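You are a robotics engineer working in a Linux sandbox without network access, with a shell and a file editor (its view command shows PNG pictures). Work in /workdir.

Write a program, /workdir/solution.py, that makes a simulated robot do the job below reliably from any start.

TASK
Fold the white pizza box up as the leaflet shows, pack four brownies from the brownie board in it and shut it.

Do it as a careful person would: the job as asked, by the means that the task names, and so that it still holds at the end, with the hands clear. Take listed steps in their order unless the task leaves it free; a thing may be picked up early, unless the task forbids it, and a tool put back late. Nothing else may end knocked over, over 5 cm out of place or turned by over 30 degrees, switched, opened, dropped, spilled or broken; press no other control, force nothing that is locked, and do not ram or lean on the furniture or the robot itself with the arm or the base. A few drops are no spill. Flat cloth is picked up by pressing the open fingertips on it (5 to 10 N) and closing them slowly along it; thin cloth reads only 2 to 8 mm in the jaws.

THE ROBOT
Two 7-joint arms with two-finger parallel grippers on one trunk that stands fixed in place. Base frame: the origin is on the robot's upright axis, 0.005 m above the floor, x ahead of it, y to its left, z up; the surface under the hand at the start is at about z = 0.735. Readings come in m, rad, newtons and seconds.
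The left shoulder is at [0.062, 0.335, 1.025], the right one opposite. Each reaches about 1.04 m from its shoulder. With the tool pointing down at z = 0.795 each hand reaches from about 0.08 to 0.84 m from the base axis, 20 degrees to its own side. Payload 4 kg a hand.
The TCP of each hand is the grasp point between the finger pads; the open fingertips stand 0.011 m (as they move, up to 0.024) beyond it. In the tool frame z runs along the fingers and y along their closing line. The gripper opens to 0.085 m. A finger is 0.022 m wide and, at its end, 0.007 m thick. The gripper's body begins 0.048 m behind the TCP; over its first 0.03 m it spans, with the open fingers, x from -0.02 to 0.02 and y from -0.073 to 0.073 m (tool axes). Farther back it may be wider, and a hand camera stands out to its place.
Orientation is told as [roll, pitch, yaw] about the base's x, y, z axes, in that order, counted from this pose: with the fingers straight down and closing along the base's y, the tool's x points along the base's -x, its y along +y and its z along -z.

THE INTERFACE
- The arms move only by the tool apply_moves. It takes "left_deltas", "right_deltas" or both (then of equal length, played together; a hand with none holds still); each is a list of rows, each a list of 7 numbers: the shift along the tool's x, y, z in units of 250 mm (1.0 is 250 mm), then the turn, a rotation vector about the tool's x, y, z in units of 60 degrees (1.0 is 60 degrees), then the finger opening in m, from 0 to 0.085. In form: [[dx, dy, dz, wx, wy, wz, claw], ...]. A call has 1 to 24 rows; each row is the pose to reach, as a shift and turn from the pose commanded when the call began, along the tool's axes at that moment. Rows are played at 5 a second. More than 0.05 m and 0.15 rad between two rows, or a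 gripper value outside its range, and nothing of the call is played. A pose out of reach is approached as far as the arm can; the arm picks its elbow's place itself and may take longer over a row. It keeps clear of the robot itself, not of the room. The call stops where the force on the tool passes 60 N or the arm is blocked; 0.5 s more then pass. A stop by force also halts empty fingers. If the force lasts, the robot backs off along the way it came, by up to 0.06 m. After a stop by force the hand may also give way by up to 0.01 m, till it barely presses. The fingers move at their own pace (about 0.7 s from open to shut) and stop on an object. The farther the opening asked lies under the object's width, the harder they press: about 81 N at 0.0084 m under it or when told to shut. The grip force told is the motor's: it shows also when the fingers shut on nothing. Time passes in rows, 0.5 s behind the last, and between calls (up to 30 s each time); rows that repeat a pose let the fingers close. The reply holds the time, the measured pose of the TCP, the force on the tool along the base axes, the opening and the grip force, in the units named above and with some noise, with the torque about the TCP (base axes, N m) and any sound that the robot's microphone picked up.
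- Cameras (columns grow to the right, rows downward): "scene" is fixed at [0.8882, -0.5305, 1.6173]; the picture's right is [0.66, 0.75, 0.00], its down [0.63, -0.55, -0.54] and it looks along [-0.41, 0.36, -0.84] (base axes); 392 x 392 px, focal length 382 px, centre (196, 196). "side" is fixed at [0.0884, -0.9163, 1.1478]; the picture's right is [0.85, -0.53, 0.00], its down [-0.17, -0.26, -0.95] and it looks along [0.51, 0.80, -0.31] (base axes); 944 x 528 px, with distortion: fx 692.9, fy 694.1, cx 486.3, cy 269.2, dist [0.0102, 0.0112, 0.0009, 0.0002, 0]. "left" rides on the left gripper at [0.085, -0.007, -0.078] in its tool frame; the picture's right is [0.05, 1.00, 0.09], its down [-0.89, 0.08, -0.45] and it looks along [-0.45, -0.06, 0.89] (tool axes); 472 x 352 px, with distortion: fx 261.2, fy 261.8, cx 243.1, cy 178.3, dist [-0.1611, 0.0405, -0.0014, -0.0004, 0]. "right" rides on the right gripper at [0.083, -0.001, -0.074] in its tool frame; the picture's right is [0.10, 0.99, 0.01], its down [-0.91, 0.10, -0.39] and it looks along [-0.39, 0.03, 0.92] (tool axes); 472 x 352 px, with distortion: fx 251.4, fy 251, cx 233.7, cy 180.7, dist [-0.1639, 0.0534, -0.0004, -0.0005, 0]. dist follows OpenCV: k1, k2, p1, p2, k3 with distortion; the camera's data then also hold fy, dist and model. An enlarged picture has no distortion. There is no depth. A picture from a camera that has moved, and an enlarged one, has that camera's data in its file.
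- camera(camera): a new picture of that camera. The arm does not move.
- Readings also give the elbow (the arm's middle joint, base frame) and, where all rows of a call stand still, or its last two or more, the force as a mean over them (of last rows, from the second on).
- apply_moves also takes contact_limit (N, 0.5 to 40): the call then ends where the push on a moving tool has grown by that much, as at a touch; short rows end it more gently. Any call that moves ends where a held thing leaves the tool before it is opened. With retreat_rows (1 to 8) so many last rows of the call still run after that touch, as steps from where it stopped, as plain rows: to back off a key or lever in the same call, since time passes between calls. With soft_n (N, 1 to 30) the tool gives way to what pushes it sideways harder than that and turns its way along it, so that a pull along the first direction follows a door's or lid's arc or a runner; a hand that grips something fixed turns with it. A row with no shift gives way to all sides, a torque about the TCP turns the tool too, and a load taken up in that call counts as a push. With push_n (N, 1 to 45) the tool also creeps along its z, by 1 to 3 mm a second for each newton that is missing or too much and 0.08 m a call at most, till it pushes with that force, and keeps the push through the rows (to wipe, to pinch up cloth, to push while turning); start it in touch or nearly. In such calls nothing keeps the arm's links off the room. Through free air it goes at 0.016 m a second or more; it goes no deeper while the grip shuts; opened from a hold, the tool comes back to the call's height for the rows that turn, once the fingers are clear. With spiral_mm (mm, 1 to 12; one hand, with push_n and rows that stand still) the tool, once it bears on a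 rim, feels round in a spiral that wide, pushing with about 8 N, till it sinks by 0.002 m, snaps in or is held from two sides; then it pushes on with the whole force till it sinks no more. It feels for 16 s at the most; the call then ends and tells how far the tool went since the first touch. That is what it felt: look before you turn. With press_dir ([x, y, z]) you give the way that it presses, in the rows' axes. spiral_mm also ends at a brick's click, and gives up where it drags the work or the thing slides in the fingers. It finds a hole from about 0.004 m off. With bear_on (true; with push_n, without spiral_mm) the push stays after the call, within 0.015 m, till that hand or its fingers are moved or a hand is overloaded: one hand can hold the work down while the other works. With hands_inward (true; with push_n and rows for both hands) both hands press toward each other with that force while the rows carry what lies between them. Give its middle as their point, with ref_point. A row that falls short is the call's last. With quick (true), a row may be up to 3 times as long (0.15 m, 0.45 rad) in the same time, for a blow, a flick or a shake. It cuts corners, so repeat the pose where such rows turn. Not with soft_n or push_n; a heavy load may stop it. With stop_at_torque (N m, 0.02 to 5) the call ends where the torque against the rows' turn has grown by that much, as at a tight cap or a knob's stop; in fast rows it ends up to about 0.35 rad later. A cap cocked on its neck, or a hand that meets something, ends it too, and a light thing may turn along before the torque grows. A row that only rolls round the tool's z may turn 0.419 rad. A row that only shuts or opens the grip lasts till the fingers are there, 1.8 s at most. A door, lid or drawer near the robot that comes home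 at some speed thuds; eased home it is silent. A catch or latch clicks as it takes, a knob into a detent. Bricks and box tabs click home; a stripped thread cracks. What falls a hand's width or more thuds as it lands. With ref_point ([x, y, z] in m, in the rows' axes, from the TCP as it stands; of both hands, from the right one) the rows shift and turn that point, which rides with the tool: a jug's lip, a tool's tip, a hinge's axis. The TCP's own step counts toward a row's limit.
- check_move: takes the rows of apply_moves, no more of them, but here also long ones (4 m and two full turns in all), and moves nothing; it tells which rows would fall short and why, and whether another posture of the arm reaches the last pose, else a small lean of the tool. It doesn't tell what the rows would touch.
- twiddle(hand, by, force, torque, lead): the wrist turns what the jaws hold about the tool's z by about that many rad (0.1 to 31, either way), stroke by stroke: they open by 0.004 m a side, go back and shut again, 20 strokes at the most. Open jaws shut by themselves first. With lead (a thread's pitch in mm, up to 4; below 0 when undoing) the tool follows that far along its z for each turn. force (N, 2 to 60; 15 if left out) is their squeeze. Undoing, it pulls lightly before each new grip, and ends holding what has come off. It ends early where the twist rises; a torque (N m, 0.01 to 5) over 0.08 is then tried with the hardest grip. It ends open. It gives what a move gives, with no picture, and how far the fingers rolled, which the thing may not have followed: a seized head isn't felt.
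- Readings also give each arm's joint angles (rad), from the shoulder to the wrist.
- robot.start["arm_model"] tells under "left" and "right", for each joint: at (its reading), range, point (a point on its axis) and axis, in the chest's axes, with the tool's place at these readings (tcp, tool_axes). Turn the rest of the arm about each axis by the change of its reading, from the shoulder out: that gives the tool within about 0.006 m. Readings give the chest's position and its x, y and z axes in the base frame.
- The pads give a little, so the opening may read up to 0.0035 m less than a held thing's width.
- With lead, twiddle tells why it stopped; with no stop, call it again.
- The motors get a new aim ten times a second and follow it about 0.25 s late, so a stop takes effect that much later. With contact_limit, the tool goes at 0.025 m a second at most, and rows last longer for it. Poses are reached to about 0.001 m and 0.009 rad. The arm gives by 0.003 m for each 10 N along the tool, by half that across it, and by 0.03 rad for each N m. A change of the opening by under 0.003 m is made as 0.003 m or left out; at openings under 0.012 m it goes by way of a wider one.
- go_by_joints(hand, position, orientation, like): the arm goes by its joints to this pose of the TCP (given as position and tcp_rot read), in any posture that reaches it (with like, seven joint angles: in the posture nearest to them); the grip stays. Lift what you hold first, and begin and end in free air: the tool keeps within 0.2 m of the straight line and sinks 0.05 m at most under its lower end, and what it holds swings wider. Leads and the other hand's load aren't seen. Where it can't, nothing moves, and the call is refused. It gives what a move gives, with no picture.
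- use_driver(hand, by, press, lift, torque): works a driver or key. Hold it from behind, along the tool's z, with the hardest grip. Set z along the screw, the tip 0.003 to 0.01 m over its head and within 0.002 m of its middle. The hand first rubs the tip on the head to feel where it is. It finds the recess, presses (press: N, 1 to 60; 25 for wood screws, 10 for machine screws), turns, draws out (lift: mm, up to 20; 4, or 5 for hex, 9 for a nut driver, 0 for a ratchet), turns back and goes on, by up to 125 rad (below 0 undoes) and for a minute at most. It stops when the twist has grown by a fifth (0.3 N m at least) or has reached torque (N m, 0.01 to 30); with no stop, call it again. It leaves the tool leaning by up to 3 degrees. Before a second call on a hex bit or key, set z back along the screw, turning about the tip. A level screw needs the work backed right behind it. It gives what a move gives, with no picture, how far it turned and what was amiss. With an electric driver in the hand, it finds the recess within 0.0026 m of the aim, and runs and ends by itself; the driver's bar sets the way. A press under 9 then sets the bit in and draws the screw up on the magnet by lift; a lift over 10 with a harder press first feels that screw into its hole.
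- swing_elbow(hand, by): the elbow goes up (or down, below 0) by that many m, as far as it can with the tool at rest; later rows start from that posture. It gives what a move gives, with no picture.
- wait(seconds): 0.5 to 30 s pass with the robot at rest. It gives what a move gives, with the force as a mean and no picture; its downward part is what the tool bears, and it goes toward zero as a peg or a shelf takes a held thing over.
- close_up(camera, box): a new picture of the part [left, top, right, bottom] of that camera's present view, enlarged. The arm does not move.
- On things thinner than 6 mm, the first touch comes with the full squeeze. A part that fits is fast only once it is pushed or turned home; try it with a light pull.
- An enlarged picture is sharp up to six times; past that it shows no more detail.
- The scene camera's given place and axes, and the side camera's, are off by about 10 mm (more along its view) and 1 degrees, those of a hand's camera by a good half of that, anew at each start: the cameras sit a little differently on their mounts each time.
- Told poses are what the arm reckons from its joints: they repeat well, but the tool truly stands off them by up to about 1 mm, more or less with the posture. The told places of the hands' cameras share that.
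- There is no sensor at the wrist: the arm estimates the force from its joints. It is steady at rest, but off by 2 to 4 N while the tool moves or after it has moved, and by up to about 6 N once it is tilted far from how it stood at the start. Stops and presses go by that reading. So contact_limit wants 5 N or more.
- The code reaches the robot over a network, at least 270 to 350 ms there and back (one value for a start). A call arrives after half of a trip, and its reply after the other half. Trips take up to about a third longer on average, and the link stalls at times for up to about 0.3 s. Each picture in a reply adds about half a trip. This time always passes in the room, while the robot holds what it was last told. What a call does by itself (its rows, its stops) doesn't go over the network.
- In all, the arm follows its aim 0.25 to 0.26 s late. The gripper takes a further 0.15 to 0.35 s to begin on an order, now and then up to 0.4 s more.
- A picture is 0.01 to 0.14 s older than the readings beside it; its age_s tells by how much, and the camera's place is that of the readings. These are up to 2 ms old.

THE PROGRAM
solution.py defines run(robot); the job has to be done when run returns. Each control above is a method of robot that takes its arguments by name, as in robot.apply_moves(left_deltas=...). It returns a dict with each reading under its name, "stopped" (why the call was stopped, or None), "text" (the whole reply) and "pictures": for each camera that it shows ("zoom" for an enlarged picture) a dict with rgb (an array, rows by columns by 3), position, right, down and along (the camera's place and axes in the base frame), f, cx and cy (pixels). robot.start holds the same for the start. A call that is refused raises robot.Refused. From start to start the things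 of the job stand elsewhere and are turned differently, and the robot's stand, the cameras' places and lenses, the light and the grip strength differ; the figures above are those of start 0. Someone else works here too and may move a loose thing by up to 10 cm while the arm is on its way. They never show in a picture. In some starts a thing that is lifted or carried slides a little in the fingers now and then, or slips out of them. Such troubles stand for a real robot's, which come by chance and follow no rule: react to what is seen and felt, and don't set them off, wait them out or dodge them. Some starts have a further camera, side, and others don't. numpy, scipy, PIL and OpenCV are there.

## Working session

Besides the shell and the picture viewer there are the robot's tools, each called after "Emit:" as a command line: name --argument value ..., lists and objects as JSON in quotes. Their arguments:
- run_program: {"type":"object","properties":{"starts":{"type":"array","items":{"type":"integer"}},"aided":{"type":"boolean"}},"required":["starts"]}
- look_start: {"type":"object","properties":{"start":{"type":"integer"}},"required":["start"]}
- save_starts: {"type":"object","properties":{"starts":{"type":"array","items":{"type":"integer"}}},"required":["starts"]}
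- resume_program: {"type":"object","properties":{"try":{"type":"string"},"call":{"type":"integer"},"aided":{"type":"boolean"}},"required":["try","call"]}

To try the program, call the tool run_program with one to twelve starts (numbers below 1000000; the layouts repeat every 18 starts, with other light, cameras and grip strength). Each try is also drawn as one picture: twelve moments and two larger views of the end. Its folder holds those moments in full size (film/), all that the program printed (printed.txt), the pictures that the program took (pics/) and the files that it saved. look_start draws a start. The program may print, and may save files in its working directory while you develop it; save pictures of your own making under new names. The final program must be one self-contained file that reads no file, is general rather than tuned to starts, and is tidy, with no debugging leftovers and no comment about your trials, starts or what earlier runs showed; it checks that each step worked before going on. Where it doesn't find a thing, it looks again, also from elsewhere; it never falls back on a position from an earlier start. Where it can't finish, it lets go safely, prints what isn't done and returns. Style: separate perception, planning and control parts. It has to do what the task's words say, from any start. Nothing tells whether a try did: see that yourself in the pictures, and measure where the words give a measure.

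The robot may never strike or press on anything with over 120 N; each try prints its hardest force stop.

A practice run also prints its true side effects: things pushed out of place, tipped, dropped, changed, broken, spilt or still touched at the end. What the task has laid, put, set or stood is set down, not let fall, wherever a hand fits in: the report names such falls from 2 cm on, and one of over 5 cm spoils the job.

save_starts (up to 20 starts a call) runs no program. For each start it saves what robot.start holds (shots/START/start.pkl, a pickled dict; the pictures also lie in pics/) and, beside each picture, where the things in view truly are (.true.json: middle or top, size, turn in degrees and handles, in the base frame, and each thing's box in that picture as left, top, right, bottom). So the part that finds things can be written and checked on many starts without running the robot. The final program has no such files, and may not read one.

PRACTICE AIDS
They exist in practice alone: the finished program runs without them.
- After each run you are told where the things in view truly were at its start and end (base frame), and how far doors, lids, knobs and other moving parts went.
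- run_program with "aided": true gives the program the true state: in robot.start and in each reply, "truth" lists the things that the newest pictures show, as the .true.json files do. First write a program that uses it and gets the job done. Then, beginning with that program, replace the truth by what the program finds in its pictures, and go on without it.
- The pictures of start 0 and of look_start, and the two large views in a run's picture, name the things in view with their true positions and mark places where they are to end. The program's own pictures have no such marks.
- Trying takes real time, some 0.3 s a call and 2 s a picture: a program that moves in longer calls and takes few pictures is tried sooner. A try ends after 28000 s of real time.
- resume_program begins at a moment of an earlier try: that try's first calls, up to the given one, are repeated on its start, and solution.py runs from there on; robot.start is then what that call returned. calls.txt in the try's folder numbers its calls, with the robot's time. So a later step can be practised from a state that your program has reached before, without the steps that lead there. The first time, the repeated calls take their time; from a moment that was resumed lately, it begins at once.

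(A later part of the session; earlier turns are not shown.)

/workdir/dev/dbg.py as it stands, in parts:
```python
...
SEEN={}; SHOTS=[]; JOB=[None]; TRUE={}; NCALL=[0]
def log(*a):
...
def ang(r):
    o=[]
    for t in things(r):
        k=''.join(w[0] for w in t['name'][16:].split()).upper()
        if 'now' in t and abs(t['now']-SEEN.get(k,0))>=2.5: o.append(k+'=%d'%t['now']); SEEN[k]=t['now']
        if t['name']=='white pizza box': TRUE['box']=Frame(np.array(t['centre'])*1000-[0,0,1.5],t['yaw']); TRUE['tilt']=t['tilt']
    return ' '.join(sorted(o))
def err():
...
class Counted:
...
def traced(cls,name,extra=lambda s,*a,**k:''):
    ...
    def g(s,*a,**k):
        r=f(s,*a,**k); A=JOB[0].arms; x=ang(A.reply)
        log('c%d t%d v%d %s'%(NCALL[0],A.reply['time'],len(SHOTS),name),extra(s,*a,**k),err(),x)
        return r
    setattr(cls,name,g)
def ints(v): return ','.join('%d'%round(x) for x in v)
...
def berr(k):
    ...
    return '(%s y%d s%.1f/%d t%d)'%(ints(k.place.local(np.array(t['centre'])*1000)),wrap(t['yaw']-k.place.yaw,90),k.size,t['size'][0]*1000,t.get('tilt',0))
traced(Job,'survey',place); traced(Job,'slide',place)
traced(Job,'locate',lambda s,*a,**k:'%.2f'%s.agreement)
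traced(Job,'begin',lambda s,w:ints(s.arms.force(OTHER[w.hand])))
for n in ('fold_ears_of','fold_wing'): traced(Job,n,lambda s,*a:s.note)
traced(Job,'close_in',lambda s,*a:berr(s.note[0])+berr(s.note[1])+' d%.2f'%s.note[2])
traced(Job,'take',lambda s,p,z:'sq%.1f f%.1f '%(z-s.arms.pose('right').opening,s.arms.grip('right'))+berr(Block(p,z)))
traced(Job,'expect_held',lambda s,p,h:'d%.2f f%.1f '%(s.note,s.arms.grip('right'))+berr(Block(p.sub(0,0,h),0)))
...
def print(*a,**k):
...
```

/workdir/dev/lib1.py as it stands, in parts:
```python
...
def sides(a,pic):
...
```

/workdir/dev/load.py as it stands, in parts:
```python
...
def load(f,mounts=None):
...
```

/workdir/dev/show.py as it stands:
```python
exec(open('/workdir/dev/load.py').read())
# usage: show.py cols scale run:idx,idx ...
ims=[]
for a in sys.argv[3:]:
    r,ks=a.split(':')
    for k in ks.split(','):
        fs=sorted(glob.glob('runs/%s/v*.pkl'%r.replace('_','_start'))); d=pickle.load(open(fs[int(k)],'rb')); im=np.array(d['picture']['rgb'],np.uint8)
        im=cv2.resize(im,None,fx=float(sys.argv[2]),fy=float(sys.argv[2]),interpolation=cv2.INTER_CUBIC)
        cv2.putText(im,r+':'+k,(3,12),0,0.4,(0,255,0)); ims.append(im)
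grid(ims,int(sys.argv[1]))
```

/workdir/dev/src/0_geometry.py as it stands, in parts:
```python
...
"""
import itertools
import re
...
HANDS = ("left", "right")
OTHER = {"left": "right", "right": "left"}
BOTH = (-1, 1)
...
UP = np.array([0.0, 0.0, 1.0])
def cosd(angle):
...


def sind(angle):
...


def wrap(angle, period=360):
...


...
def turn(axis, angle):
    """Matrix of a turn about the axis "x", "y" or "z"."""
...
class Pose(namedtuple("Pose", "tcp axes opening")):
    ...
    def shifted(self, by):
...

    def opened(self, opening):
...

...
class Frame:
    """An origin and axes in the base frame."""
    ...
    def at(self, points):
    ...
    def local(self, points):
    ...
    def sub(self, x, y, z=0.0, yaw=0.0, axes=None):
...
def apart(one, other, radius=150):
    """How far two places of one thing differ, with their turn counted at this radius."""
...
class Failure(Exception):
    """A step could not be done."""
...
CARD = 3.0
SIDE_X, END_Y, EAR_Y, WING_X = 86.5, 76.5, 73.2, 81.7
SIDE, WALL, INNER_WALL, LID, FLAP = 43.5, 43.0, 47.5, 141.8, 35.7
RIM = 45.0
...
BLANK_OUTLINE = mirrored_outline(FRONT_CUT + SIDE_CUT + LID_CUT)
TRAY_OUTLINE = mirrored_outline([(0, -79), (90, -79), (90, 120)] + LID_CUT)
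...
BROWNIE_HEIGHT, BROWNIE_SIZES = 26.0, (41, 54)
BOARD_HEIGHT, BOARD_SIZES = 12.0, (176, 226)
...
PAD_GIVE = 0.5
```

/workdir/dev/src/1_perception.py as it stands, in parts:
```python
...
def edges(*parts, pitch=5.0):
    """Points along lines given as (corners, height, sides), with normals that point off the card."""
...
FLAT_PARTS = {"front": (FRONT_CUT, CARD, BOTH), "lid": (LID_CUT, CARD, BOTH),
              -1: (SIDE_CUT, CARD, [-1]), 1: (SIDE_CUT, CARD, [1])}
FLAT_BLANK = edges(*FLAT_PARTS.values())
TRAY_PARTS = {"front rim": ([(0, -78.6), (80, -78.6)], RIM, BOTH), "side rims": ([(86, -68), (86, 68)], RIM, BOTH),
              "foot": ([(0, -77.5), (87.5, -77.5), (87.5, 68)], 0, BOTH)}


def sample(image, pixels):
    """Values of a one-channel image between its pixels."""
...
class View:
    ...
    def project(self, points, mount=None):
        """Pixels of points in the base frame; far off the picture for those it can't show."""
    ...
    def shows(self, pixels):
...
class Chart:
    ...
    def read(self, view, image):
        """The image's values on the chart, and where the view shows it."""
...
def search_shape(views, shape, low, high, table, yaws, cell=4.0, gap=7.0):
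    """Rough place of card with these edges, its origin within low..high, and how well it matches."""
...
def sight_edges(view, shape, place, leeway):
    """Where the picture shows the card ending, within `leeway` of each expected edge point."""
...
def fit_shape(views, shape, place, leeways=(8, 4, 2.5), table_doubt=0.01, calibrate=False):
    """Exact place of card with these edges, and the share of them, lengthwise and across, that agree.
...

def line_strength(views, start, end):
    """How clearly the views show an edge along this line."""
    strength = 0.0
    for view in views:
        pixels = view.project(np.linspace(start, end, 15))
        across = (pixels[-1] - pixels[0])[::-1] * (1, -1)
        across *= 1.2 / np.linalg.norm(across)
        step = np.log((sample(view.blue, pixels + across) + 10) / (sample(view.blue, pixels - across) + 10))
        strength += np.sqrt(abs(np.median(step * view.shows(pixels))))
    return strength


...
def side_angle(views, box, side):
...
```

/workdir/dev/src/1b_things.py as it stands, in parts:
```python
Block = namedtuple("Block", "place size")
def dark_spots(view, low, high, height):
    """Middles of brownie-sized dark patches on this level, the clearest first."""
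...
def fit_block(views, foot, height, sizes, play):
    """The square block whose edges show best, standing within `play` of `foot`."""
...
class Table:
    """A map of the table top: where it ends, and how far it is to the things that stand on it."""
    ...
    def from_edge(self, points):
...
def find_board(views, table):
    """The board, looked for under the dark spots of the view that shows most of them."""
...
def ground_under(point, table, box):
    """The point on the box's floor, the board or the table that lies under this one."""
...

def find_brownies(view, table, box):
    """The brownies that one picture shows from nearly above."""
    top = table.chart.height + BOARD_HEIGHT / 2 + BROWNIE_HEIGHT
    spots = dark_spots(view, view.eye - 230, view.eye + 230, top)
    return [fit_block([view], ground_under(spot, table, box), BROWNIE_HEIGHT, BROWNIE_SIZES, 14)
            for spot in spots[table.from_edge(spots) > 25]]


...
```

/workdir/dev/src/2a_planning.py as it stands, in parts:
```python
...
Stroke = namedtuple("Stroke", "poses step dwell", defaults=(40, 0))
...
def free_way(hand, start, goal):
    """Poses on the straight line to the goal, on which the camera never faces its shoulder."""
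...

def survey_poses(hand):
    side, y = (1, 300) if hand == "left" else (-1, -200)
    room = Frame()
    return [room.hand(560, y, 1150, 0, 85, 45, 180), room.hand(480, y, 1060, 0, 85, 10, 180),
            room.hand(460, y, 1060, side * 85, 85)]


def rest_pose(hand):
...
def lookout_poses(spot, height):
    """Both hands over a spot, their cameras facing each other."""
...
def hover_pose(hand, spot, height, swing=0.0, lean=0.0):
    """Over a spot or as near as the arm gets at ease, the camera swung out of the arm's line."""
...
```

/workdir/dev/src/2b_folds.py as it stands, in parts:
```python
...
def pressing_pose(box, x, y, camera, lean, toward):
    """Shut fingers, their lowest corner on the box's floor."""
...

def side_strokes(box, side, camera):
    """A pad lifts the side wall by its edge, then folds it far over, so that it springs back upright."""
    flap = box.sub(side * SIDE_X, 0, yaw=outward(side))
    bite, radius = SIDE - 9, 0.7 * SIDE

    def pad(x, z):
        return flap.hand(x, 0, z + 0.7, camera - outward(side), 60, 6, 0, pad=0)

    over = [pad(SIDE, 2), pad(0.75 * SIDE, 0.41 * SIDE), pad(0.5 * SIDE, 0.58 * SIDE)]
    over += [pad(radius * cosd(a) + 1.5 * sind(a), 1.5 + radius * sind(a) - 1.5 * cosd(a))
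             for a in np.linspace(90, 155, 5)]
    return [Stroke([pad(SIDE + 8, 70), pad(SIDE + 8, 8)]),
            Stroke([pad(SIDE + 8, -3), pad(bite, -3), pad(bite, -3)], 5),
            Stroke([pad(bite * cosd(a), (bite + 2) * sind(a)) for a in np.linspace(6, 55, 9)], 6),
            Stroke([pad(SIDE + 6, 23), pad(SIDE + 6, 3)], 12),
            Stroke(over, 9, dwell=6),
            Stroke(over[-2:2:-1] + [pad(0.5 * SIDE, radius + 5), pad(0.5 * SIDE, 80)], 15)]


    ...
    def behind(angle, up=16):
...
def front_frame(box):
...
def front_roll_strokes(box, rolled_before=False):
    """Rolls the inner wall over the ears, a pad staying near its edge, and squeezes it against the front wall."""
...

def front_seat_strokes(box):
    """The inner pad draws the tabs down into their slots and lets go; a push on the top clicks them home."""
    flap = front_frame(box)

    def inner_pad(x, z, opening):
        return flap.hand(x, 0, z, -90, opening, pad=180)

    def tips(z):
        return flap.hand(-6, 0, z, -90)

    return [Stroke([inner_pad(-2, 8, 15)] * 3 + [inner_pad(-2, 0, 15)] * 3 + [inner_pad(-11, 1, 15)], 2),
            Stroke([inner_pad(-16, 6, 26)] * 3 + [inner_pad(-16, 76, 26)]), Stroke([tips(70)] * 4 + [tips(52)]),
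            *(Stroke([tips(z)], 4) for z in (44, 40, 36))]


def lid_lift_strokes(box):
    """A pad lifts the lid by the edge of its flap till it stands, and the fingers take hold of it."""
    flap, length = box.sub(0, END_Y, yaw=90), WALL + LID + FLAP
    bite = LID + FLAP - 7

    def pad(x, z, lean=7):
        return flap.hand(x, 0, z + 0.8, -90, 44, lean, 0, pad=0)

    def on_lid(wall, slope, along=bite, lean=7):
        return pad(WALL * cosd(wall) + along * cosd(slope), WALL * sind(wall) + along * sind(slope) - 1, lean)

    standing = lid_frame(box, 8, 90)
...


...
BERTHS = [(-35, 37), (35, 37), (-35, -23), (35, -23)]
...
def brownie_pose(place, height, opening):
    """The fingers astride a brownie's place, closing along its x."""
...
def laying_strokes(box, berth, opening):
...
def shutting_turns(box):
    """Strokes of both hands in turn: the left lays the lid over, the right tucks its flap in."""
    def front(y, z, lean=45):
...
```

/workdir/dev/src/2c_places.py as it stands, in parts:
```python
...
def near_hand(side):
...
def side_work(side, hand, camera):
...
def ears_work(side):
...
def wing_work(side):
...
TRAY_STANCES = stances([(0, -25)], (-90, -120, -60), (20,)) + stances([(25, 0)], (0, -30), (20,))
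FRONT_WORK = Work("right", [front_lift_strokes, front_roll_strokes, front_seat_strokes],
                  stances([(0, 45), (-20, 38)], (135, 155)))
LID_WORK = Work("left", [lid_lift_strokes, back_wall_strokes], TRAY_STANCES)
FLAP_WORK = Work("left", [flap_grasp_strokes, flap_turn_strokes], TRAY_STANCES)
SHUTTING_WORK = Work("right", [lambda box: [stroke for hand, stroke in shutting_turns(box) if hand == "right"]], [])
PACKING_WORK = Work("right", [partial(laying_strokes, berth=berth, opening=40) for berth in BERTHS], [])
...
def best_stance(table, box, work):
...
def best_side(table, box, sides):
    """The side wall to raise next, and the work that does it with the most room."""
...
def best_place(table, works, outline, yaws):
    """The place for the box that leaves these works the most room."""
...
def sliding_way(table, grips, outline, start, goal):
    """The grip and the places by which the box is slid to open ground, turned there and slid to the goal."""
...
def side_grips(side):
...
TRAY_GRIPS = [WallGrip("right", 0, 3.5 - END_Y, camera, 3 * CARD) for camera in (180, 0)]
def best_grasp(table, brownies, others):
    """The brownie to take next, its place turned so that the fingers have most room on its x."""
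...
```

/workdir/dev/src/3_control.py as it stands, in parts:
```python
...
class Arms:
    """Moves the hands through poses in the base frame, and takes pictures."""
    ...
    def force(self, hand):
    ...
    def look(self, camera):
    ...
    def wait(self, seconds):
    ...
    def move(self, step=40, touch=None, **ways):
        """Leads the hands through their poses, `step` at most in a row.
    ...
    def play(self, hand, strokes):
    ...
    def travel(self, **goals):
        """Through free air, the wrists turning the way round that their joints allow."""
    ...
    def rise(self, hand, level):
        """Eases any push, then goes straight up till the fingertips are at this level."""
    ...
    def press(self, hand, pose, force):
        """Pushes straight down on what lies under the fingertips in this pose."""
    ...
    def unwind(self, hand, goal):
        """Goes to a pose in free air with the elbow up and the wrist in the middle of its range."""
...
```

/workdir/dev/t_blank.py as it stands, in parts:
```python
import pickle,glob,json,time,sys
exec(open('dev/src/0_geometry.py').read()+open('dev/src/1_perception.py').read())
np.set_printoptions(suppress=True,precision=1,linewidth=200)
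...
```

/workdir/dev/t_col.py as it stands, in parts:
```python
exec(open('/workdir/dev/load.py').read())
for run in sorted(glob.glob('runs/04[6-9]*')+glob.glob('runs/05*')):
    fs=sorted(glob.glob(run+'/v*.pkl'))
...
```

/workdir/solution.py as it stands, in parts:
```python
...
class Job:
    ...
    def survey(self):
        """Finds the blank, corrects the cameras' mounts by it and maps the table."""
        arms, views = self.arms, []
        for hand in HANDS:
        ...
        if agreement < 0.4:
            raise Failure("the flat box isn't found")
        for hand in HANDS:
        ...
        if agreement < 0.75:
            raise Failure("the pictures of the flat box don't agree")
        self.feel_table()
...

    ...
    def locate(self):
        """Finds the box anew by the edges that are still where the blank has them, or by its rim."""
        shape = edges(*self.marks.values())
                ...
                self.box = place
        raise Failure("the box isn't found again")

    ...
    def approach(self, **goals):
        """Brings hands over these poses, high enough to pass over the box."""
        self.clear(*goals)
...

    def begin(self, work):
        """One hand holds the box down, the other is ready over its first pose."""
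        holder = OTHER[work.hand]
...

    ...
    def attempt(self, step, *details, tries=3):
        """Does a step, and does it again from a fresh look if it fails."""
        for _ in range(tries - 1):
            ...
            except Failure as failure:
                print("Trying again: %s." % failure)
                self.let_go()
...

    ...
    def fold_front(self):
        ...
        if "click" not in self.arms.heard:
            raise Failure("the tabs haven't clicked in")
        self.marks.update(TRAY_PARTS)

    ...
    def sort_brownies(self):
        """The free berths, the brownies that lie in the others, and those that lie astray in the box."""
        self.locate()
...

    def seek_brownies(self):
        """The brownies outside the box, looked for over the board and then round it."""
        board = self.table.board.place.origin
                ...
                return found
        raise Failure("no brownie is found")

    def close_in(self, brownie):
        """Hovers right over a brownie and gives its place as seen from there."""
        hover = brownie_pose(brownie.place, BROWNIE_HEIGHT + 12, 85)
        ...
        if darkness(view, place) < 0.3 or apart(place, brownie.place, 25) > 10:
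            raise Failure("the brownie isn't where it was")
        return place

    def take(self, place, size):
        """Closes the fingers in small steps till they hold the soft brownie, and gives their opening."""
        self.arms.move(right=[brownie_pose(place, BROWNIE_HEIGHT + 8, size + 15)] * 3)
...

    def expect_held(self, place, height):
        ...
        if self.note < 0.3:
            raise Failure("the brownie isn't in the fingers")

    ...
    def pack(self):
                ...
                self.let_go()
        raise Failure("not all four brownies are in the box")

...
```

```bash
cd /workdir && head -14 runs/050_start1/log.txt | cut -c1-150; cat > dev/t_ear.py <<'EOF'
exec(open('/workdir/dev/load.py').read())
def ridge(views,start,end):
    out=[]
    for view in views:
        pixels = view.project(np.linspace(start, end, 15))
        across = (pixels[-1] - pixels[0])[::-1] * (1, -1)
        across *= 4 / np.linalg.norm(across)
        a,m,b=(np.log(sample(view.blue, pixels + k*across) + 10) for k in (-1,0,1))
        out.append(np.percentile((np.minimum(a,b)-m)*view.shows(pixels),30))
    return max(out)
def ear(views,box,side,end):
    best=(-9,)
    for slope in range(76,92,3):
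        wall = box.sub(side * SIDE_X, end * EAR_Y, 1.5, axes=turn("y", side * (90 - slope)))
        for angle in range(70,120,3):
            e = wall.sub(0, 0, yaw=side * end * angle)
            best=max(best,(ridge(views,*e.at([(0,end*a,41) for a in (10,33)])),angle))
    return best
for run in sorted(glob.glob('runs/04[8-9]*')+glob.glob('runs/050*')):
    fs=sorted(glob.glob(run+'/v*.pkl'))
    for k in range(12,min(len(fs)-2,28),2):
        vs=[load(f) for f in fs[k:k+2]]; T={}
        for v in vs:
            for t in v.truth: T[''.join(w[0] for w in t['name'][16:].split()).upper() or t['name']]=t
        if 'white pizza box' not in T or T.get('FW',{}).get('now',0)>10: continue
        t=T['white pizza box']; box=Frame(np.array(t['centre'])*1000-[0,0,1.5],t['yaw'])
        box,_=fit_shape(vs,edges(FLAT_PARTS['front'],FLAT_PARTS['lid']),box)
        g=lambda n:int(T.get(n,{}).get('now',-99))
        print(run[5:],k,'sides',[(g(n),side_angle(vs,box,s)) for n,s in(('LS',-1),('RS',1))],'ears',' '.join('%d:%.2f@%d'%(g(a+b+'E'),*ear(vs,box,s,e)) for a,s in(('L',-1),('R',1)) for b,e in(('F',-1),('B',1))))
EOF
python3 dev/t_ear.py
```

```text
c27 t61 v12 survey 596,147,740,-106 e(0.0 0.8 0.3 -0.4) 
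c32 t75 v12 begin -2,0,32 e(-2.2 1.3 0.3 -0.4) 
c39 t96 v12 play l w60.1 e(1.0 1.1 0.3 0.6) LS=81
c45 t110 v14 locate 1.00 e(-0.9 0.2 0.3 0.4) 
c54 t131 v16 locate 1.00 e(-0.5 0.2 0.3 -0.2) 
c54 t131 v16 slide 541,139,740,-95 e(-0.5 0.2 0.3 -0.2) 
c58 t142 v16 begin 2,-3,34 e(-0.5 0.2 0.3 -0.2) 
c65 t164 v16 play r w60.1 e(-3.5 -0.1 0.3 -0.2) 
c70 t174 v18 locate 1.00 e(-0.3 0.4 0.3 -0.2) 
PRINT c70 Trying again: a side wall doesn't stand.
c75 t179 v20 locate 1.00 e(-0.3 0.4 0.3 -0.2) 
c79 t190 v20 begin 2,0,35 e(-0.3 0.4 0.3 -0.2) 
c86 t211 v20 play r w60.1 e(-5.3 1.0 0.3 0.8) RS=80
c91 t221 v22 locate 1.00 e(0.0 -0.2 0.3 0.3) 
048_start0 12 sides [(0, 6), (-99, 80)] ears 0:0.03@100 -99:0.01@106 -99:0.04@103 0:0.05@109
048_start0 14 sides [(0, 0), (80, 86)] ears 0:0.01@106 0:0.03@70 0:0.03@118 0:0.07@76
048_start0 16 sides [(83, 82), (80, 86)] ears -99:0.02@73 -4:0.07@73 0:0.00@118 0:0.07@70
048_start0 18 sides [(83, 84), (80, 80)] ears 92:-0.01@91 92:0.21@94 0:0.00@118 0:0.06@70
048_start0 20 sides [(83, 88), (80, 86)] ears 92:0.01@91 92:0.18@91 92:0.00@118 92:0.32@91
048_start0 22 sides [(83, 84), (80, 80)] ears -99:0.03@94 92:0.22@94 92:0.00@118 92:0.27@94
048_start1 12 sides [(83, 88), (0, 4)] ears -7:0.00@97 -7:0.06@73 -99:0.00@118 0:0.06@76
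048_start1 14 sides [(84, 86), (0, 6)] ears -7:0.00@118 -7:0.06@76 -99:0.00@118 0:0.01@70
048_start1 16 sides [(83, 84), (81, 82)] ears -7:0.02@70 -7:0.04@70 -99:0.00@118 0:0.07@76
048_start1 18 sides [(83, 84), (82, 82)] ears -7:0.00@109 -7:0.04@70 92:0.00@118 92:0.17@91
048_start1 20 sides [(76, 76), (82, 82)] ears 88:0.13@82 92:0.23@91 -99:0.00@118 92:0.24@91
048_start1 22 sides [(76, 80), (82, 0)] ears -99:0.00@118 92:0.11@91 -99:0.00@118 92:0.20@91
048_start1 24 sides [(88, 92), (88, 0)] ears -99:0.00@118 92:0.14@94 -99:0.00@118 92:0.12@88
048_start13 12 sides [(82, 80), (0, 6)] ears 0:0.03@118 0:0.05@100 -99:0.01@85 0:0.04@100
048_start13 14 sides [(82, 80), (0, 6)] ears 0:0.00@118 0:0.05@82 -99:0.00@118 0:0.03@70
048_start13 16 sides [(82, 80), (81, 82)] ears 0:0.00@118 0:0.05@73 -99:0.00@118 0:0.09@76
048_start13 18 sides [(82, 80), (82, 82)] ears 0:0.00@118 0:0.05@73 92:0.00@118 92:0.25@94
048_start13 20 sides [(82, 84), (82, 86)] ears 90:0.03@82 90:0.12@91 92:0.00@118 92:0.15@94
048_start13 22 sides [(82, 0), (82, 126)] ears -99:0.00@118 90:0.15@88 -99:0.00@118 92:0.13@94
048_start13 24 sides [(88, 0), (88, 126)] ears -99:0.00@118 90:0.18@91 -99:0.00@118 92:0.11@91
048_start5 12 sides [(0, 6), (80, 84)] ears -99:0.00@118 -99:0.03@100 0:0.01@109 0:0.02@100
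048_start5 14 sides [(0, 6), (80, 82)] ears 0:0.00@103 0:0.01@70 0:0.00@118 0:0.09@79
048_start5 16 sides [(83, 88), (80, 82)] ears -3:0.00@118 -3:0.07@70 -99:0.00@118 0:0.08@73
048_start5 18 sides [(83, 82), (80, 82)] ears 89:0.00@118 90:0.26@94 -99:0.00@118 0:0.07@73
048_start5 20 sides [(83, 88), (81, 82)] ears 89:0.00@118 90:0.20@94 92:0.00@118 92:0.24@94
048_start5 22 sides [(83, 0), (81, 0)] ears -99:0.00@118 90:0.00@118 -99:0.00@118 92:0.03@97
048_start5 24 sides [(88, 0), (88, 0)] ears -99:0.00@118 90:0.00@118 -99:0.00@118 92:0.07@94
050_start0 12 sides [(-99, 8), (80, 84)] ears 0:0.05@103 -99:0.02@73 0:0.04@103 -1:0.04@109
050_start0 14 sides [(0, 30), (80, 84)] ears 0:0.00@100 0:0.09@91 0:0.00@91 -1:0.10@91
050_start0 16 sides [(83, 82), (80, 80)] ears -4:0.05@112 -4:0.09@91 0:0.01@91 -1:0.10@91
050_start0 18 sides [(83, 82), (80, 84)] ears 92:0.19@91 92:0.30@91 0:0.01@91 0:0.10@91
050_start0 20 sides [(83, 82), (80, 84)] ears 92:0.21@91 92:0.35@91 92:0.20@91 92:0.37@91
050_start0 22 sides [(83, 84), (80, 78)] ears 92:0.21@88 92:0.32@91 92:0.31@91 92:0.40@91
050_start0 24 sides [(88, 92), (88, 92)] ears 89:0.14@118 92:0.21@94 89:0.00@118 92:0.34@91
050_start1 12 sides [(81, 84), (0, 30)] ears 0:0.00@118 0:0.06@100 0:0.01@85 0:0.08@88
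050_start1 14 sides [(81, 80), (0, 30)] ears 0:0.01@91 0:0.08@97 0:0.01@100 0:0.09@91
050_start1 16 sides [(81, 84), (0, 28)] ears 0:0.01@91 0:0.08@94 0:0.00@82 0:0.09@88
050_start1 18 sides [(81, 80), (0, 28)] ears 0:0.01@91 0:0.08@97 0:0.00@97 0:0.09@88
050_start1 20 sides [(81, 84), (80, 80)] ears 0:0.01@91 0:0.07@97 -1:0.00@118 -1:0.08@91
050_start1 22 sides [(81, 82), (80, 84)] ears 91:0.24@91 92:0.46@91 -1:0.02@100 -1:0.10@91
050_start1 24 sides [(81, 82), (80, 80)] ears 91:0.20@91 92:0.40@91 92:0.22@91 92:0.21@88
050_start1 26 sides [(81, 82), (80, 78)] ears 91:0.29@88 92:0.39@91 92:0.24@88 92:0.20@91
050_start10 12 sides [(82, 86), (0, 26)] ears 0:0.04@112 0:0.05@103 -99:-0.01@82 0:0.07@85
050_start10 14 sides [(82, 80), (0, 26)] ears 0:0.00@88 0:0.08@97 0:0.01@94 0:0.08@91
050_start10 16 sides [(82, 84), (82, 80)] ears 0:0.00@88 0:0.08@97 0:0.00@91 0:0.07@88
050_start10 18 sides [(82, 80), (82, 80)] ears 93:0.00@118 93:0.43@94 0:0.00@94 0:0.07@88
050_start10 20 sides [(82, 80), (82, 80)] ears 93:0.00@118 93:0.41@94 93:0.05@91 92:0.30@94
050_start10 22 sides [(82, 82), (82, 84)] ears 93:0.05@88 93:0.39@94 93:0.13@91 92:0.36@94
050_start10 24 sides [(88, 90), (88, 90)] ears 89:0.00@118 93:0.36@94 89:0.00@118 92:0.27@94
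050_start6 12 sides [(83, 82), (0, 22)] ears -4:0.00@91 -4:0.06@94 0:0.01@100 0:0.05@85
050_start6 14 sides [(83, 86), (0, 26)] ears -4:0.00@118 -4:0.03@100 0:0.00@118 0:0.04@82
050_start6 16 sides [(83, 86), (82, 80)] ears -4:0.00@82 -4:0.04@100 0:0.00@118 0:0.05@82
050_start6 18 sides [(83, 82), (82, 80)] ears 95:0.12@94 92:0.44@91 0:0.00@118 0:0.05@85
050_start6 20 sides [(83, 86), (83, 86)] ears 95:0.12@94 92:0.46@94 92:0.02@91 92:0.17@91
050_start6 22 sides [(83, 80), (83, 82)] ears 95:0.24@91 92:0.46@94 92:0.10@88 92:0.18@94
```

```bash
cd /workdir && python3 dev/show.py 4 0.75 050_10:20,21 050_6:20,21
```

```text
(no output)
```

View /workdir/pics/m.png

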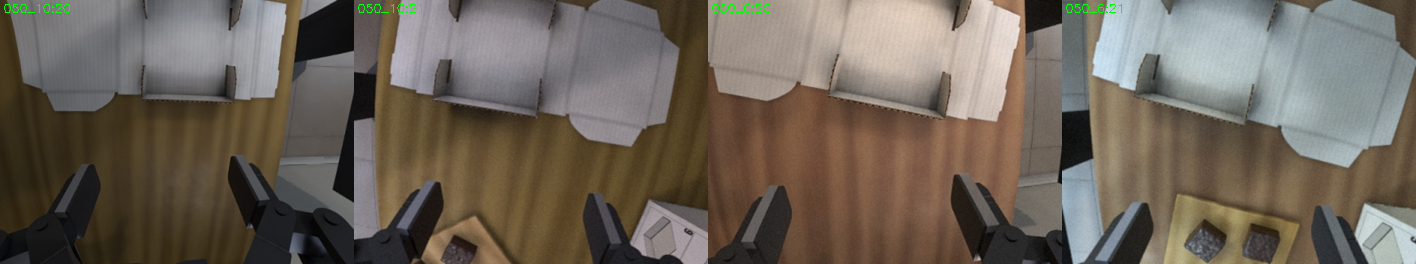

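```bash
cd /workdir && cat > dev/t_ear.py <<'EOF'
exec(open('/workdir/dev/load.py').read())
def ear(views,box,side,end):
    best=(-9,)
    for slope in range(76,92,3):
        wall = box.sub(side * SIDE_X, end * EAR_Y, 1.5, axes=turn("y", side * (90 - slope)))
        for angle in range(78,112,3):
            e = wall.sub(0, 0, yaw=side * end * angle)
            for face in (-1.5,1.5):
              for v in views:
                best=max(best,(line_strength([v],*e.at([(face,end*a,41) for a in (14,33)]))**2,angle))
    return best
R={0:[],1:[]}
for run in sorted(glob.glob('runs/05*')):
    fs=sorted(glob.glob(run+'/v*.pkl'))
    if len(fs)<24: continue
    for k in range(12,min(len(fs)-2,28),2):
        vs=[load(f) for f in fs[k:k+2]]; T={}
        for v in vs:
            for t in v.truth: T[''.join(w[0] for w in t['name'][16:].split()).upper() or t['name']]=t
        if 'white pizza box' not in T or T.get('FW',{}).get('now',0)>10: continue
        t=T['white pizza box']; box=Frame(np.array(t['centre'])*1000-[0,0,1.5],t['yaw'])
        box,_=fit_shape(vs,edges(FLAT_PARTS['front'],FLAT_PARTS['lid']),box)
        g=lambda n:int(T.get(n,{}).get('now',-99))
        for a,s in(('L',-1),('R',1)):
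            for b,e in(('F',-1),('B',1)):
                if g(a+'S')>60: R[int(g(a+b+'E')>60)].append(round(float(ear(vs,box,s,e)[0]),2))
print(sorted(R[0])); print(sorted(R[1]))
EOF
python3 dev/t_ear.py
```

```text
[0.05, 0.06, 0.06, 0.06, 0.06, 0.06, 0.07, 0.07, 0.07, 0.07, 0.07, 0.07, 0.07, 0.07, 0.07, 0.07, 0.07, 0.07, 0.07, 0.07, 0.07, 0.08, 0.08, 0.08, 0.08, 0.08, 0.08, 0.08, 0.08, 0.08, 0.08, 0.08, 0.08, 0.08, 0.09, 0.09, 0.09, 0.09, 0.09, 0.09, 0.09, 0.13, 0.15, 0.16]
[0.29, 0.31, 0.32, 0.34, 0.35, 0.35, 0.39, 0.41, 0.42, 0.43, 0.43, 0.44, 0.44, 0.46, 0.47, 0.48, 0.48, 0.48, 0.48, 0.49, 0.49, 0.51, 0.52, 0.54, 0.55, 0.57, 0.58, 0.59, 0.6, 0.61, 0.61, 0.62, 0.62, 0.62, 0.63, 0.63, 0.67, 0.68, 0.69, 0.7, 0.72, 0.76, 0.76, 0.79, 0.79, 0.8, 0.84, 0.86]
```

```bash
cd /workdir && python3 - <<'EOF'
p='dev/src/1_perception.py'; s=open(p).read()
a=s.index('\n\ndef line_strength')
s=s[:a].rstrip('\n')+'''


def share_seen(views, shape, place, leeway):
    """The share of the edges in sight that lie where they are expected."""
    found = np.concatenate([sight_edges(view, shape, place, leeway).found for view in views])
    return found.sum() / max(len(found), 10)


def edge_contrast(view, frame, ends):
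    """How clearly the view shows a cut edge between these ends, on card that faces the frame's x."""
    contrasts = []
    for face in (-CARD / 2, CARD / 2):
        pixels = view.project(np.linspace(*frame.sub(face, 0).at(ends), 15))
        across = (pixels[-1] - pixels[0])[::-1] * (1, -1)
        across *= 1.2 / np.linalg.norm(across)
        step = np.log((sample(view.blue, pixels + across) + 10) / (sample(view.blue, pixels - across) + 10))
        contrasts.append(abs(np.median(step * view.shows(pixels))))
    return max(contrasts)


def side_angle(views, box, side):
    """The angle at which a side wall's cut edge shows best."""
    def clarity(angle):
        ends = [(side * (SIDE_X + SIDE * cosd(angle)), y, 1.5 + SIDE * sind(angle)) for y in (-65, 65)]
        return sum(np.sqrt(edge_contrast(view, box, ends)) for view in views)

    return max(range(0, 130, 2), key=clarity)


def ear_contrast(views, box, side, end):
    """How clearly an ear's cut edge shows anywhere about square to its standing side wall."""
    walls = [box.sub(side * SIDE_X, end * EAR_Y, 1.5, axes=turn("y", side * lean)) for lean in range(-1, 15, 3)]
    return max(edge_contrast(view, wall.sub(0, 0, yaw=side * end * angle), [(0, end * 14, 41), (0, end * 33, 41)])
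               for view, wall, angle in itertools.product(views, walls, range(78, 112, 3)))
'''
s=s.replace('''              "foot": ([(0, -77.5), (87.5, -77.5), (87.5, 68)], 0, BOTH)}
''','''              "foot": ([(0, -77.5), (87.5, -77.5), (87.5, 68)], 0, BOTH)}
FRONT_RIM = edges(TRAY_PARTS["front rim"])
BACK_RIM = edges(([(80, 79), (0, 79)], RIM, BOTH))
''')
open(p,'w').write(s)

p='dev/src/1b_things.py'; s=open(p).read()
a=s.index('def find_brownies')
s=s[:a]+'''def top_patch(view, image, place, half=12):
    """The image's values where a brownie at this place has its top."""
    steps = np.linspace(-half, half, 9)
    return sample(image, view.project(place.at([(x, y, BROWNIE_HEIGHT) for x in steps for y in steps])))


def darkness(view, place):
    """How dark a brownie's top at this place is against the whole picture."""
    red = view.rgb[..., 0]
    return 1 - np.percentile(top_patch(view, red, place), 40) / np.median(red[view.clear > 0])


def wood_share(view, place):
    """How much wood shows where a brownie at this place would hide it."""
    return np.mean(top_patch(view, view.warmth, place, 17) > np.percentile(view.warmth, 10) + 0.45)


def redness(view, place, box):
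    """How much redder a brownie's top at this place is than the box's floor."""
    tint = cv2.GaussianBlur(np.log((view.rgb[..., 0] + 6) / (view.rgb[..., 1] + 6)), (0, 0), 2)
    return np.median(top_patch(view, tint, place)) - np.percentile(top_patch(view, tint, box, 66), 15)


def over_tray(box, place):
    return (np.abs(box.local(place.origin)[:2]) < (SIDE_X, END_Y)).all()


def find_brownies(view, table, box):
    """The brownies that one picture shows from nearly above. Shadows are lighter or, in the box, less red."""
    top = table.chart.height + BOARD_HEIGHT / 2 + BROWNIE_HEIGHT
    spots = dark_spots(view, view.eye - 230, view.eye + 230, top)
    blocks = [fit_block([view], ground_under(spot, table, box), BROWNIE_HEIGHT, BROWNIE_SIZES, 14)
              for spot in spots[table.from_edge(spots) > 25]]
    return [block for block in blocks if darkness(view, block.place) > 0.27
            and (not over_tray(box, block.place) or redness(view, block.place, box) > 0.06)]
'''
open(p,'w').write(s)

p='dev/src/2b_folds.py'; s=open(p).read()
a=s.index('def front_seat_strokes'); b=s.index('def lid_lift_strokes')
s=s[:a]+'''def front_rock_strokes(box, height):
    """Pulls a little and rocks the squeezing fingers, which walks tabs on that stick on the floor."""
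    return [Stroke([front_frame(box).hand(-3, 0, height + 4, -90, 4, lean, 0)] * 2, 5) for lean in (0, 6, 12, 0)]


def front_slot_strokes(box):
    """The inner pad draws the tabs down into their slots as it lets go."""
    def inner_pad(x, z, opening):
        return front_frame(box).hand(x, 0, z, -90, opening, pad=180)

    return [Stroke([inner_pad(-2, 8, 15)] * 3 + [inner_pad(-2, 0, 15)] * 3 + [inner_pad(-11, 1, 15)], 2),
            Stroke([inner_pad(-16, 6, 26)] * 3 + [inner_pad(-16, 76, 26)])]


def front_click_strokes(box):
    """Shut fingers press ever harder on the top of the front."""
    def tips(z):
        return front_frame(box).hand(-7, 0, z, -90)

    return [Stroke([tips(70)] * 4 + [tips(52)]), *(Stroke([tips(z)], 4) for z in range(44, 20, -4))]


'''+s[b:]
s=s.replace('def side_strokes(box, side, camera):','def side_strokes(box, side, camera, depth=9):').replace('bite, radius = SIDE - 9, 0.7 * SIDE','bite, radius = SIDE - depth, 0.7 * SIDE')
s=s.rstrip('\n')+'\n'
open(p,'w').write(s)

p='dev/src/2c_places.py'; s=open(p).read()
s=s.replace('[front_lift_strokes, front_roll_strokes, front_seat_strokes]','[front_lift_strokes, front_roll_strokes]')
open(p,'w').write(s)
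p='dev/src/2a_planning.py'; s=open(p).read()
s=s.replace('''def survey_poses(hand):
    side, y = (1, 300) if hand == "left" else (-1, -200)
    room = Frame()
''','''def survey_poses(hand, shift):
    side, y = (1, 300) if hand == "left" else (-1, -200)
    room = Frame(shift)
''')
open(p,'w').write(s)
EOF
sed -i 's/def side_strokes(box, side, camera, depth=9):/def side_strokes(box, side, camera):/; s/SIDE - depth, 0.7/SIDE - 10.5, 0.7/' dev/src/2b_folds.py
cat > dev/src/4_job.py <<'EOF'

# -------------------------------------------------------------------------- the job

HOLDING_FORCE = 36.0
SEARCH_AREA = ((250, -300), (800, 500))


class Job:
    def __init__(self, robot):
        self.arms = Arms(robot)
        self.box = self.table = None
        self.views = []
        self.marks = dict(FLAT_PARTS)
        self.headroom = {"left": 110, "right": 110}
        self.survey_shifts = itertools.cycle([(0, 0, 0), (-30, -90, 30), (30, 60, 30)])
        self.front_rolled = False
        self.brownie_sizes = []

    # Looking

    def survey(self):
        """Finds the blank, corrects the cameras' mounts by it and maps the table."""
        arms, views, shift = self.arms, [], next(self.survey_shifts)
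        for hand in HANDS:
            arms.mounts[hand][:] = 0
            arms.unwind(hand, survey_poses(hand, shift)[1])
        for left, right in zip(*(survey_poses(hand, shift) for hand in HANDS)):
            arms.travel(left=left, right=right)
            views += [arms.look(hand) for hand in HANDS]
        rough, _ = search_shape(views, FLAT_BLANK, *SEARCH_AREA, 740, range(-180, 180, 3))
        self.box, agreement = fit_shape(views, FLAT_BLANK, rough, (20, 12, 6, 3), 10, True)
        if agreement < 0.4:
            raise Failure("the flat box isn't found")
        for hand in HANDS:
            for height, swing, lean in ((170, 80, 0), (260, 0, 25), (170, -80, 0)):
                arms.travel(**{hand: hover_pose(hand, self.box.at((0, 40, 0)), height, swing, lean),
                               OTHER[hand]: rest_pose(OTHER[hand])})
                views.append(arms.look(hand))
        self.box, agreement = fit_shape(views, FLAT_BLANK, self.box, (12, 6, 3), 10, True)
        if agreement < 0.75:
            raise Failure("the pictures of the flat box don't agree")
        self.feel_table()
        table = Table(views, self.box)
        table.board = find_board(views[2:6], table)
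        self.table = table
        self.locate()

    def feel_table(self):
        pose = self.box.hand(0, 0, CARD, -60 - self.box.yaw)
        self.approach(left=pose, right=rest_pose("right"))
        self.arms.press("left", pose, 14)
        self.box = self.box.sub(0, 0, self.box.local(self.arms.pose("left").tips)[2] - CARD + PAD_GIVE)

    def locate(self):
        """Finds the box anew by the edges that are still where the blank has them, or by its rim."""
        shape = edges(*self.marks.values())
        most_turn = 180 if "lid" in self.marks else 42
        for height in (225, 280, 250, 225):
            self.approach(**lookout_poses(self.box.at((0, 45, 0)), height))
            self.views = [self.arms.look(hand) for hand in HANDS]
            place, self.agreement = fit_shape(self.views, shape, self.box, (12, 6, 3))
            if self.agreement > 0.55:
                self.box = place
                return
            x, y, z = self.box.origin
            rough, _ = search_shape(self.views, shape, (x - 150, y - 150), (x + 150, y + 150), z,
                                    self.box.yaw + np.arange(-most_turn, most_turn + 1, 3))
            place, agreement = fit_shape(self.views, shape, rough, (12, 6, 3))
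            if agreement > 0.4:
                self.box = place
        raise Failure("the box isn't found again")

    def box_in_place(self):
        self.glance = share_seen([self.arms.look(hand) for hand in HANDS], edges(*self.marks.values()), self.box, 4)
        return self.glance > 0.3

    # Common moves

    def clear(self, *hands):
        for hand in hands:
            self.arms.rise(hand, self.box.origin[2] + self.headroom[hand])

    def approach(self, **goals):
        """Brings hands over these poses, high enough to pass over the box."""
        self.clear(*goals)
        heights = {hand: self.box.local(goal.tips)[2] for hand, goal in goals.items()}
        self.arms.travel(**{hand: goal.shifted(UP * max(self.headroom[hand] - heights[hand], 0))
                            for hand, goal in goals.items()})

    def get_ready(self, work):
        holding = pressing_pose(self.box, *best_stance(self.table, self.box, work))
        self.approach(**{work.hand: work.parts[0](self.box)[0].poses[0], OTHER[work.hand]: holding})
        return holding

    def begin(self, work):
        """One hand holds the box down, the other is ready over its first pose."""
        holding = self.get_ready(work)
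        if not self.box_in_place():
            self.locate()
            holding = self.get_ready(work)
        self.arms.press(OTHER[work.hand], holding, HOLDING_FORCE)

    def do(self, work, pinches=()):
        """Does a work and looks at the box. The parts numbered in `pinches` have to end with card in the fingers."""
        self.begin(work)
        for number, part in enumerate(work.parts):
            self.arms.play(work.hand, part(self.box))
            if number in pinches:
                self.expect_width(work.hand, CARD)
        self.clear(work.hand)
        self.locate()

    def pinches(self, hand, width):
        return -1.7 < self.arms.pose(hand).opening - width < 2.5

    def expect_width(self, hand, width):
        if not self.pinches(hand, width):
            raise Failure("the card isn't between the fingers as it should be")

    def slide(self, grips, outline, goal):
        grip, places = sliding_way(self.table, grips, outline, self.box, goal)
        hand = grip.hand
        self.approach(**{hand: grip.pose(self.box, 26), OTHER[hand]: rest_pose(OTHER[hand])})
        self.arms.move(**{hand: [grip.pose(self.box, 26)]})
        self.arms.move(**{hand: [grip.pose(self.box)] * 4})
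        self.expect_width(hand, grip.thickness)
        self.arms.move(20, **{hand: [grip.pose(place, height=19) for place in places] + [grip.pose(goal)]})
        self.arms.move(**{hand: [grip.pose(goal, 26)] * 4})
        self.box = goal
        self.locate()
        if apart(self.box, goal) > 25:
            raise Failure("the box hasn't come along")

    def let_go(self):
        """Opens the fingers a little and lifts both hands off the work, the one that holds it down last."""
        for hand in sorted(HANDS, key=lambda hand: self.arms.force(hand)[2]):
            pose = self.arms.pose(hand)
            self.arms.move(**{hand: [pose.opened(min(pose.opening + 14, 85) if pose.opening > 1 else 0)] * 3})
            if self.box is not None:
                self.clear(hand)

    def attempt(self, step, *details, tries=4):
        """Does a step, and does it again from a fresh look if it fails."""
        for _ in range(tries - 1):
            try:
                return step(*details)
            except Failure as failure:
                print("Trying again: %s." % failure)
                self.let_go()
                if self.table is not None:
                    self.locate()
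        return step(*details)

    # The leaflet's steps

    def find_things(self):
        self.attempt(self.survey)

    def raise_side(self, sides):
        """Raises the handiest of these side walls, and leaves only that one in the list."""
        side, work = best_side(self.table, self.box, sides)
        sides[:] = [side]
        self.marks.pop(side, None)
        self.do(work)
        if side_angle(self.views, self.box, side) < 65:
            raise Failure("a side wall doesn't stand")
        return side

    def raise_sides(self):
        first = self.attempt(self.raise_side, list(BOTH))
        works = [side_work(-first, near_hand(-first), 90), ears_work(-1), ears_work(1), FRONT_WORK]
        goal = best_place(self.table, works, BLANK_OUTLINE, range(-115, -70, 10))
        self.attempt(self.slide, side_grips(first), BLANK_OUTLINE, goal)
        self.attempt(self.raise_side, [-first])

    def fold_ears_of(self, side):
        self.do(ears_work(side))
        self.note = [round(float(ear_contrast(self.views, self.box, side, end)), 2) for end in BOTH]
        if min(ear_contrast(self.views, self.box, side, end) for end in BOTH) < 0.18:
            raise Failure("an ear isn't folded in")

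    def fold_ears(self):
        for side in BOTH:
            self.attempt(self.fold_ears_of, side)

    def lift_front(self):
        self.do(FRONT_WORK._replace(parts=[front_lift_strokes]))
        self.note = share_seen(self.views, edges(FLAT_PARTS["front"]), self.box, 3)
        if self.note > 0.7:
            raise Failure("the front still lies flat")

    def roll_front(self):
        self.begin(FRONT_WORK._replace(parts=[front_roll_strokes]))
        strokes = front_roll_strokes(self.box, self.front_rolled)
        self.front_rolled = True
        self.arms.play("right", strokes)
        for _ in range(3):
            if self.arms.pose("right").opening > 3 * CARD + 2:
                self.arms.play("right", front_rock_strokes(self.box, self.box.local(self.arms.pose("right").tips)[2]))
        self.expect_width("right", 3 * CARD)
        self.arms.play("right", front_slot_strokes(self.box))

    def front_stands(self):
        self.note = share_seen(self.views, FRONT_RIM, self.box, 5)
        return self.note > 0.6

    def lock_front(self):
        if self.front_stands():
            self.begin(FRONT_WORK._replace(parts=[front_click_strokes]))
        else:
            self.arms.heard = ""
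            self.roll_front()
        for stroke in front_click_strokes(self.box):
            if self.arms.heard.count("click") < 2:
                self.arms.play("right", [stroke])
        self.clear("right")
        self.locate()
        self.front_stands()
        if "click" not in self.arms.heard:
            raise Failure("the tabs haven't clicked in")

    def fold_front(self):
        del self.marks["front"]
        self.attempt(self.lift_front)
        self.attempt(self.lock_front)
        self.marks.update(TRAY_PARTS)

    def raise_lid(self):
        works = [LID_WORK, wing_work(-1), wing_work(1), FLAP_WORK, PACKING_WORK, SHUTTING_WORK]
        goal = best_place(self.table, works, TRAY_OUTLINE, range(-40, 25, 10))
        self.attempt(self.slide, TRAY_GRIPS, TRAY_OUTLINE, goal)
        del self.marks["lid"]
        self.headroom["left"] = 225
        self.attempt(self.do, LID_WORK, [0])

    def fold_lid_flaps(self):
        for side in BOTH:
            self.attempt(self.do, wing_work(side), [0])
        self.attempt(self.do, FLAP_WORK, [0])

    # The brownies

    def sort_brownies(self):
        """The free berths, the brownies that lie in the others, and those that lie astray in the box."""
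        self.locate()
        free, packed, astray = list(BERTHS), [], []
        for brownie in find_brownies(self.views[1], self.table, self.box):
            spot = self.box.local(brownie.place.origin)[:2]
            berths = [berth for berth in free if np.abs(spot - berth).max() < 12]
            if berths:
                free.remove(berths[0])
                packed.append(brownie)
            elif over_tray(self.box, brownie.place):
                astray.append(brownie)
        return free, packed, astray

    def seek_brownies(self):
        """The brownies outside the box, looked for over the board and then round it."""
        board = self.table.board.place.origin
        between = (board + self.box.origin) / 2
        for spot in (board, between, between + (100, 0, 0), board - (0, 120, 0)):
            self.approach(right=Frame(spot, -15).hand(0, -55, 190, 90, 85, 12, -90), left=rest_pose("left"))
            found = [brownie for brownie in find_brownies(self.arms.look("right"), self.table, self.box)
                     if not over_tray(self.box, brownie.place)]
            if found:
                self.brownie_sizes += [brownie.size for brownie in found]
                return found
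        raise Failure("no brownie is found")

    def close_in(self, brownie):
        """Hovers right over a brownie and gives its place as seen from there."""
        hover = brownie_pose(brownie.place, BROWNIE_HEIGHT + 12, 85)
        self.approach(right=hover, left=rest_pose("left"))
        self.arms.move(20, right=[hover])
        view = self.arms.look("right")
        seen = fit_block([view], brownie.place.origin, BROWNIE_HEIGHT, BROWNIE_SIZES, 14)
        place = Frame(seen.place.origin, brownie.place.yaw + wrap(seen.place.yaw - brownie.place.yaw, 90))
        self.note = (brownie, Block(place, seen.size), darkness(view, place), wood_share(view, place))
        if wood_share(view, place) > 0.2 or apart(place, brownie.place, 25) > 10:
            raise Failure("the brownie isn't where it was")
        self.brownie_sizes.append(seen.size)
        return place

    def take(self, place, size):
        """Closes the fingers in small steps till they hold the soft brownie, and gives their opening."""
        self.arms.move(right=[brownie_pose(place, BROWNIE_HEIGHT + 8, size + 15)] * 3)
        self.arms.move(12, right=[brownie_pose(place, 0, size + 15)])
        for squeeze in (-8.6, -2.4, 0.8, 4.0, 7.2, 10.4):
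            self.arms.move(right=[brownie_pose(place, 0, size - squeeze)] * 2)
            if squeeze > 3 and self.arms.grip("right") > (2.5 if squeeze > 6 else 4.0):
                self.arms.wait(0.5)
                if self.arms.grip("right") > 2.2:
                    break
        return size - squeeze

    def expect_held(self, place, height):
        self.note = darkness(self.arms.look("right"), place.sub(0, 0, height))
        if self.note < 0.2:
            raise Failure("the brownie isn't in the fingers")

    def pack_one(self, brownie, berth):
        place = self.close_in(brownie)
        size = np.median(self.brownie_sizes) + 2.5
        opening = self.take(place, size)
        height = self.box.origin[2] + CARD + 60 - place.origin[2]
        self.arms.move(10, right=[brownie_pose(place, height, opening)])
        self.expect_held(place, height)
        strokes = laying_strokes(self.box, berth, opening)
        self.arms.move(25, right=free_way("right", self.arms.commanded["right"], strokes[0].poses[0]))
        self.expect_held(self.box.sub(*berth, CARD), 60)
        self.arms.play("right", strokes)
        self.arms.move(right=[self.arms.commanded["right"].opened(size + 6)] * 3)
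        self.clear("right")

    def pack(self):
        for _ in range(10):
            free, packed, astray = self.sort_brownies()
            if not free:
                return
            try:
                self.pack_one(best_grasp(self.table, astray or self.seek_brownies(), packed), free[0])
            except Failure as failure:
                print("Trying again: %s." % failure)
                self.let_go()
        raise Failure("not all four brownies are in the box")

    # The lid

    def is_shut(self):
        """An open lid hides the back rim from in front, and one that is ajar the front rim from behind."""
        self.note = [share_seen(self.views, BACK_RIM, self.box, 5)]
        if self.note[0] < 0.6:
            return False
        self.arms.travel(left=self.box.hand(0, 70, 150, 90, 85, 15, 90), right=rest_pose("right"))
        self.note.append(share_seen([self.arms.look("left")], FRONT_RIM, self.box, 5))
        return self.note[1] > 0.6

    def lay_lid(self):
        turns = shutting_turns(self.box)
        self.approach(**{hand: stroke.poses[0] for hand, stroke in turns[:2]})
        for hand, stroke in turns:
            self.arms.play(hand, [stroke])
        self.arms.move(left=[self.box.hand(0, 110, 35, 0)])
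        self.locate()
        if not self.is_shut():
            raise Failure("the lid isn't shut")

    def shut(self):
        self.attempt(self.lay_lid, tries=2)
        self.approach(**{hand: rest_pose(hand) for hand in HANDS})


def run(robot):
    job = Job(robot)
    steps = [("finding the box and the brownies", job.find_things), ("raising the side walls", job.raise_sides),
             ("folding the ears in", job.fold_ears), ("locking the front wall", job.fold_front),
             ("raising the lid", job.raise_lid), ("folding the lid's flaps", job.fold_lid_flaps),
             ("packing the brownies", job.pack), ("shutting the box", job.shut)]
    try:
        while steps:
            steps[0][1]()
            del steps[0]
        print("The box is folded, packed and shut.")
    except (Failure, robot.Refused) as failure:
        print("Stopped: %s. Not done: %s." % (failure, ", ".join(name for name, _ in steps)))
        with contextlib.suppress(Failure, robot.Refused):
            job.let_go()
EOF
sed -i 's/^import itertools/import contextlib\nimport itertools/' dev/src/0_geometry.py
python3 - <<'EOF'
p='/workdir/dev/dbg.py'; s=open(p).read()
a=s.index("traced(Job,'survey'"); b=s.index("traced(Job,'take'")
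s=s[:a]+'''traced(Job,'survey',place); traced(Job,'slide',place)
traced(Job,'locate',lambda s,*a,**k:'%.2f'%s.agreement)
traced(Job,'begin',lambda s,w:ints(s.arms.force(OTHER[w.hand]))+' gl%.2f'%s.glance)
for n in ('fold_ears_of','lift_front','front_stands','is_shut'): traced(Job,n,lambda s,*a:np.round(s.note,2).tolist())
traced(Job,'close_in',lambda s,*a:berr(s.note[0])+berr(s.note[1])+' d%.2f w%.2f'%s.note[2:])
'''+s[b:]
s=s.replace('''        r=f(s,*a,**k); A=JOB[0].arms; x=ang(A.reply)
        log('c%d t%d v%d %s'%(NCALL[0],A.reply['time'],len(SHOTS),name),extra(s,*a,**k),err(),x)
        return r
''','''        try: return f(s,*a,**k)
        finally:
            A=JOB[0].arms; x=ang(A.reply)
            try: log('c%d t%d v%d %s'%(NCALL[0],A.reply['time'],len(SHOTS),name),extra(s,*a,**k),err(),x)
            except Exception as e: log('c%d'%NCALL[0],name,'?',e)
''')
open(p,'w').write(s)
open('/workdir/dev/run_a.py','w').write('''
_init=Job.__init__
def init(s,r): _init(s,r); JOB[0]=s
Job.__init__=init
_run=run
def run(robot):
    try: _run(Counted(robot))
    except Exception as e:
        print('CRASH',e); log(traceback.format_exc()[-900:])
    log('END',' '.join('%s=%d'%kv for kv in sorted(SEEN.items())))
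''')
EOF
dev/build.sh dev/dbg.py dev/run_a.py
```

```text
(no output)
```

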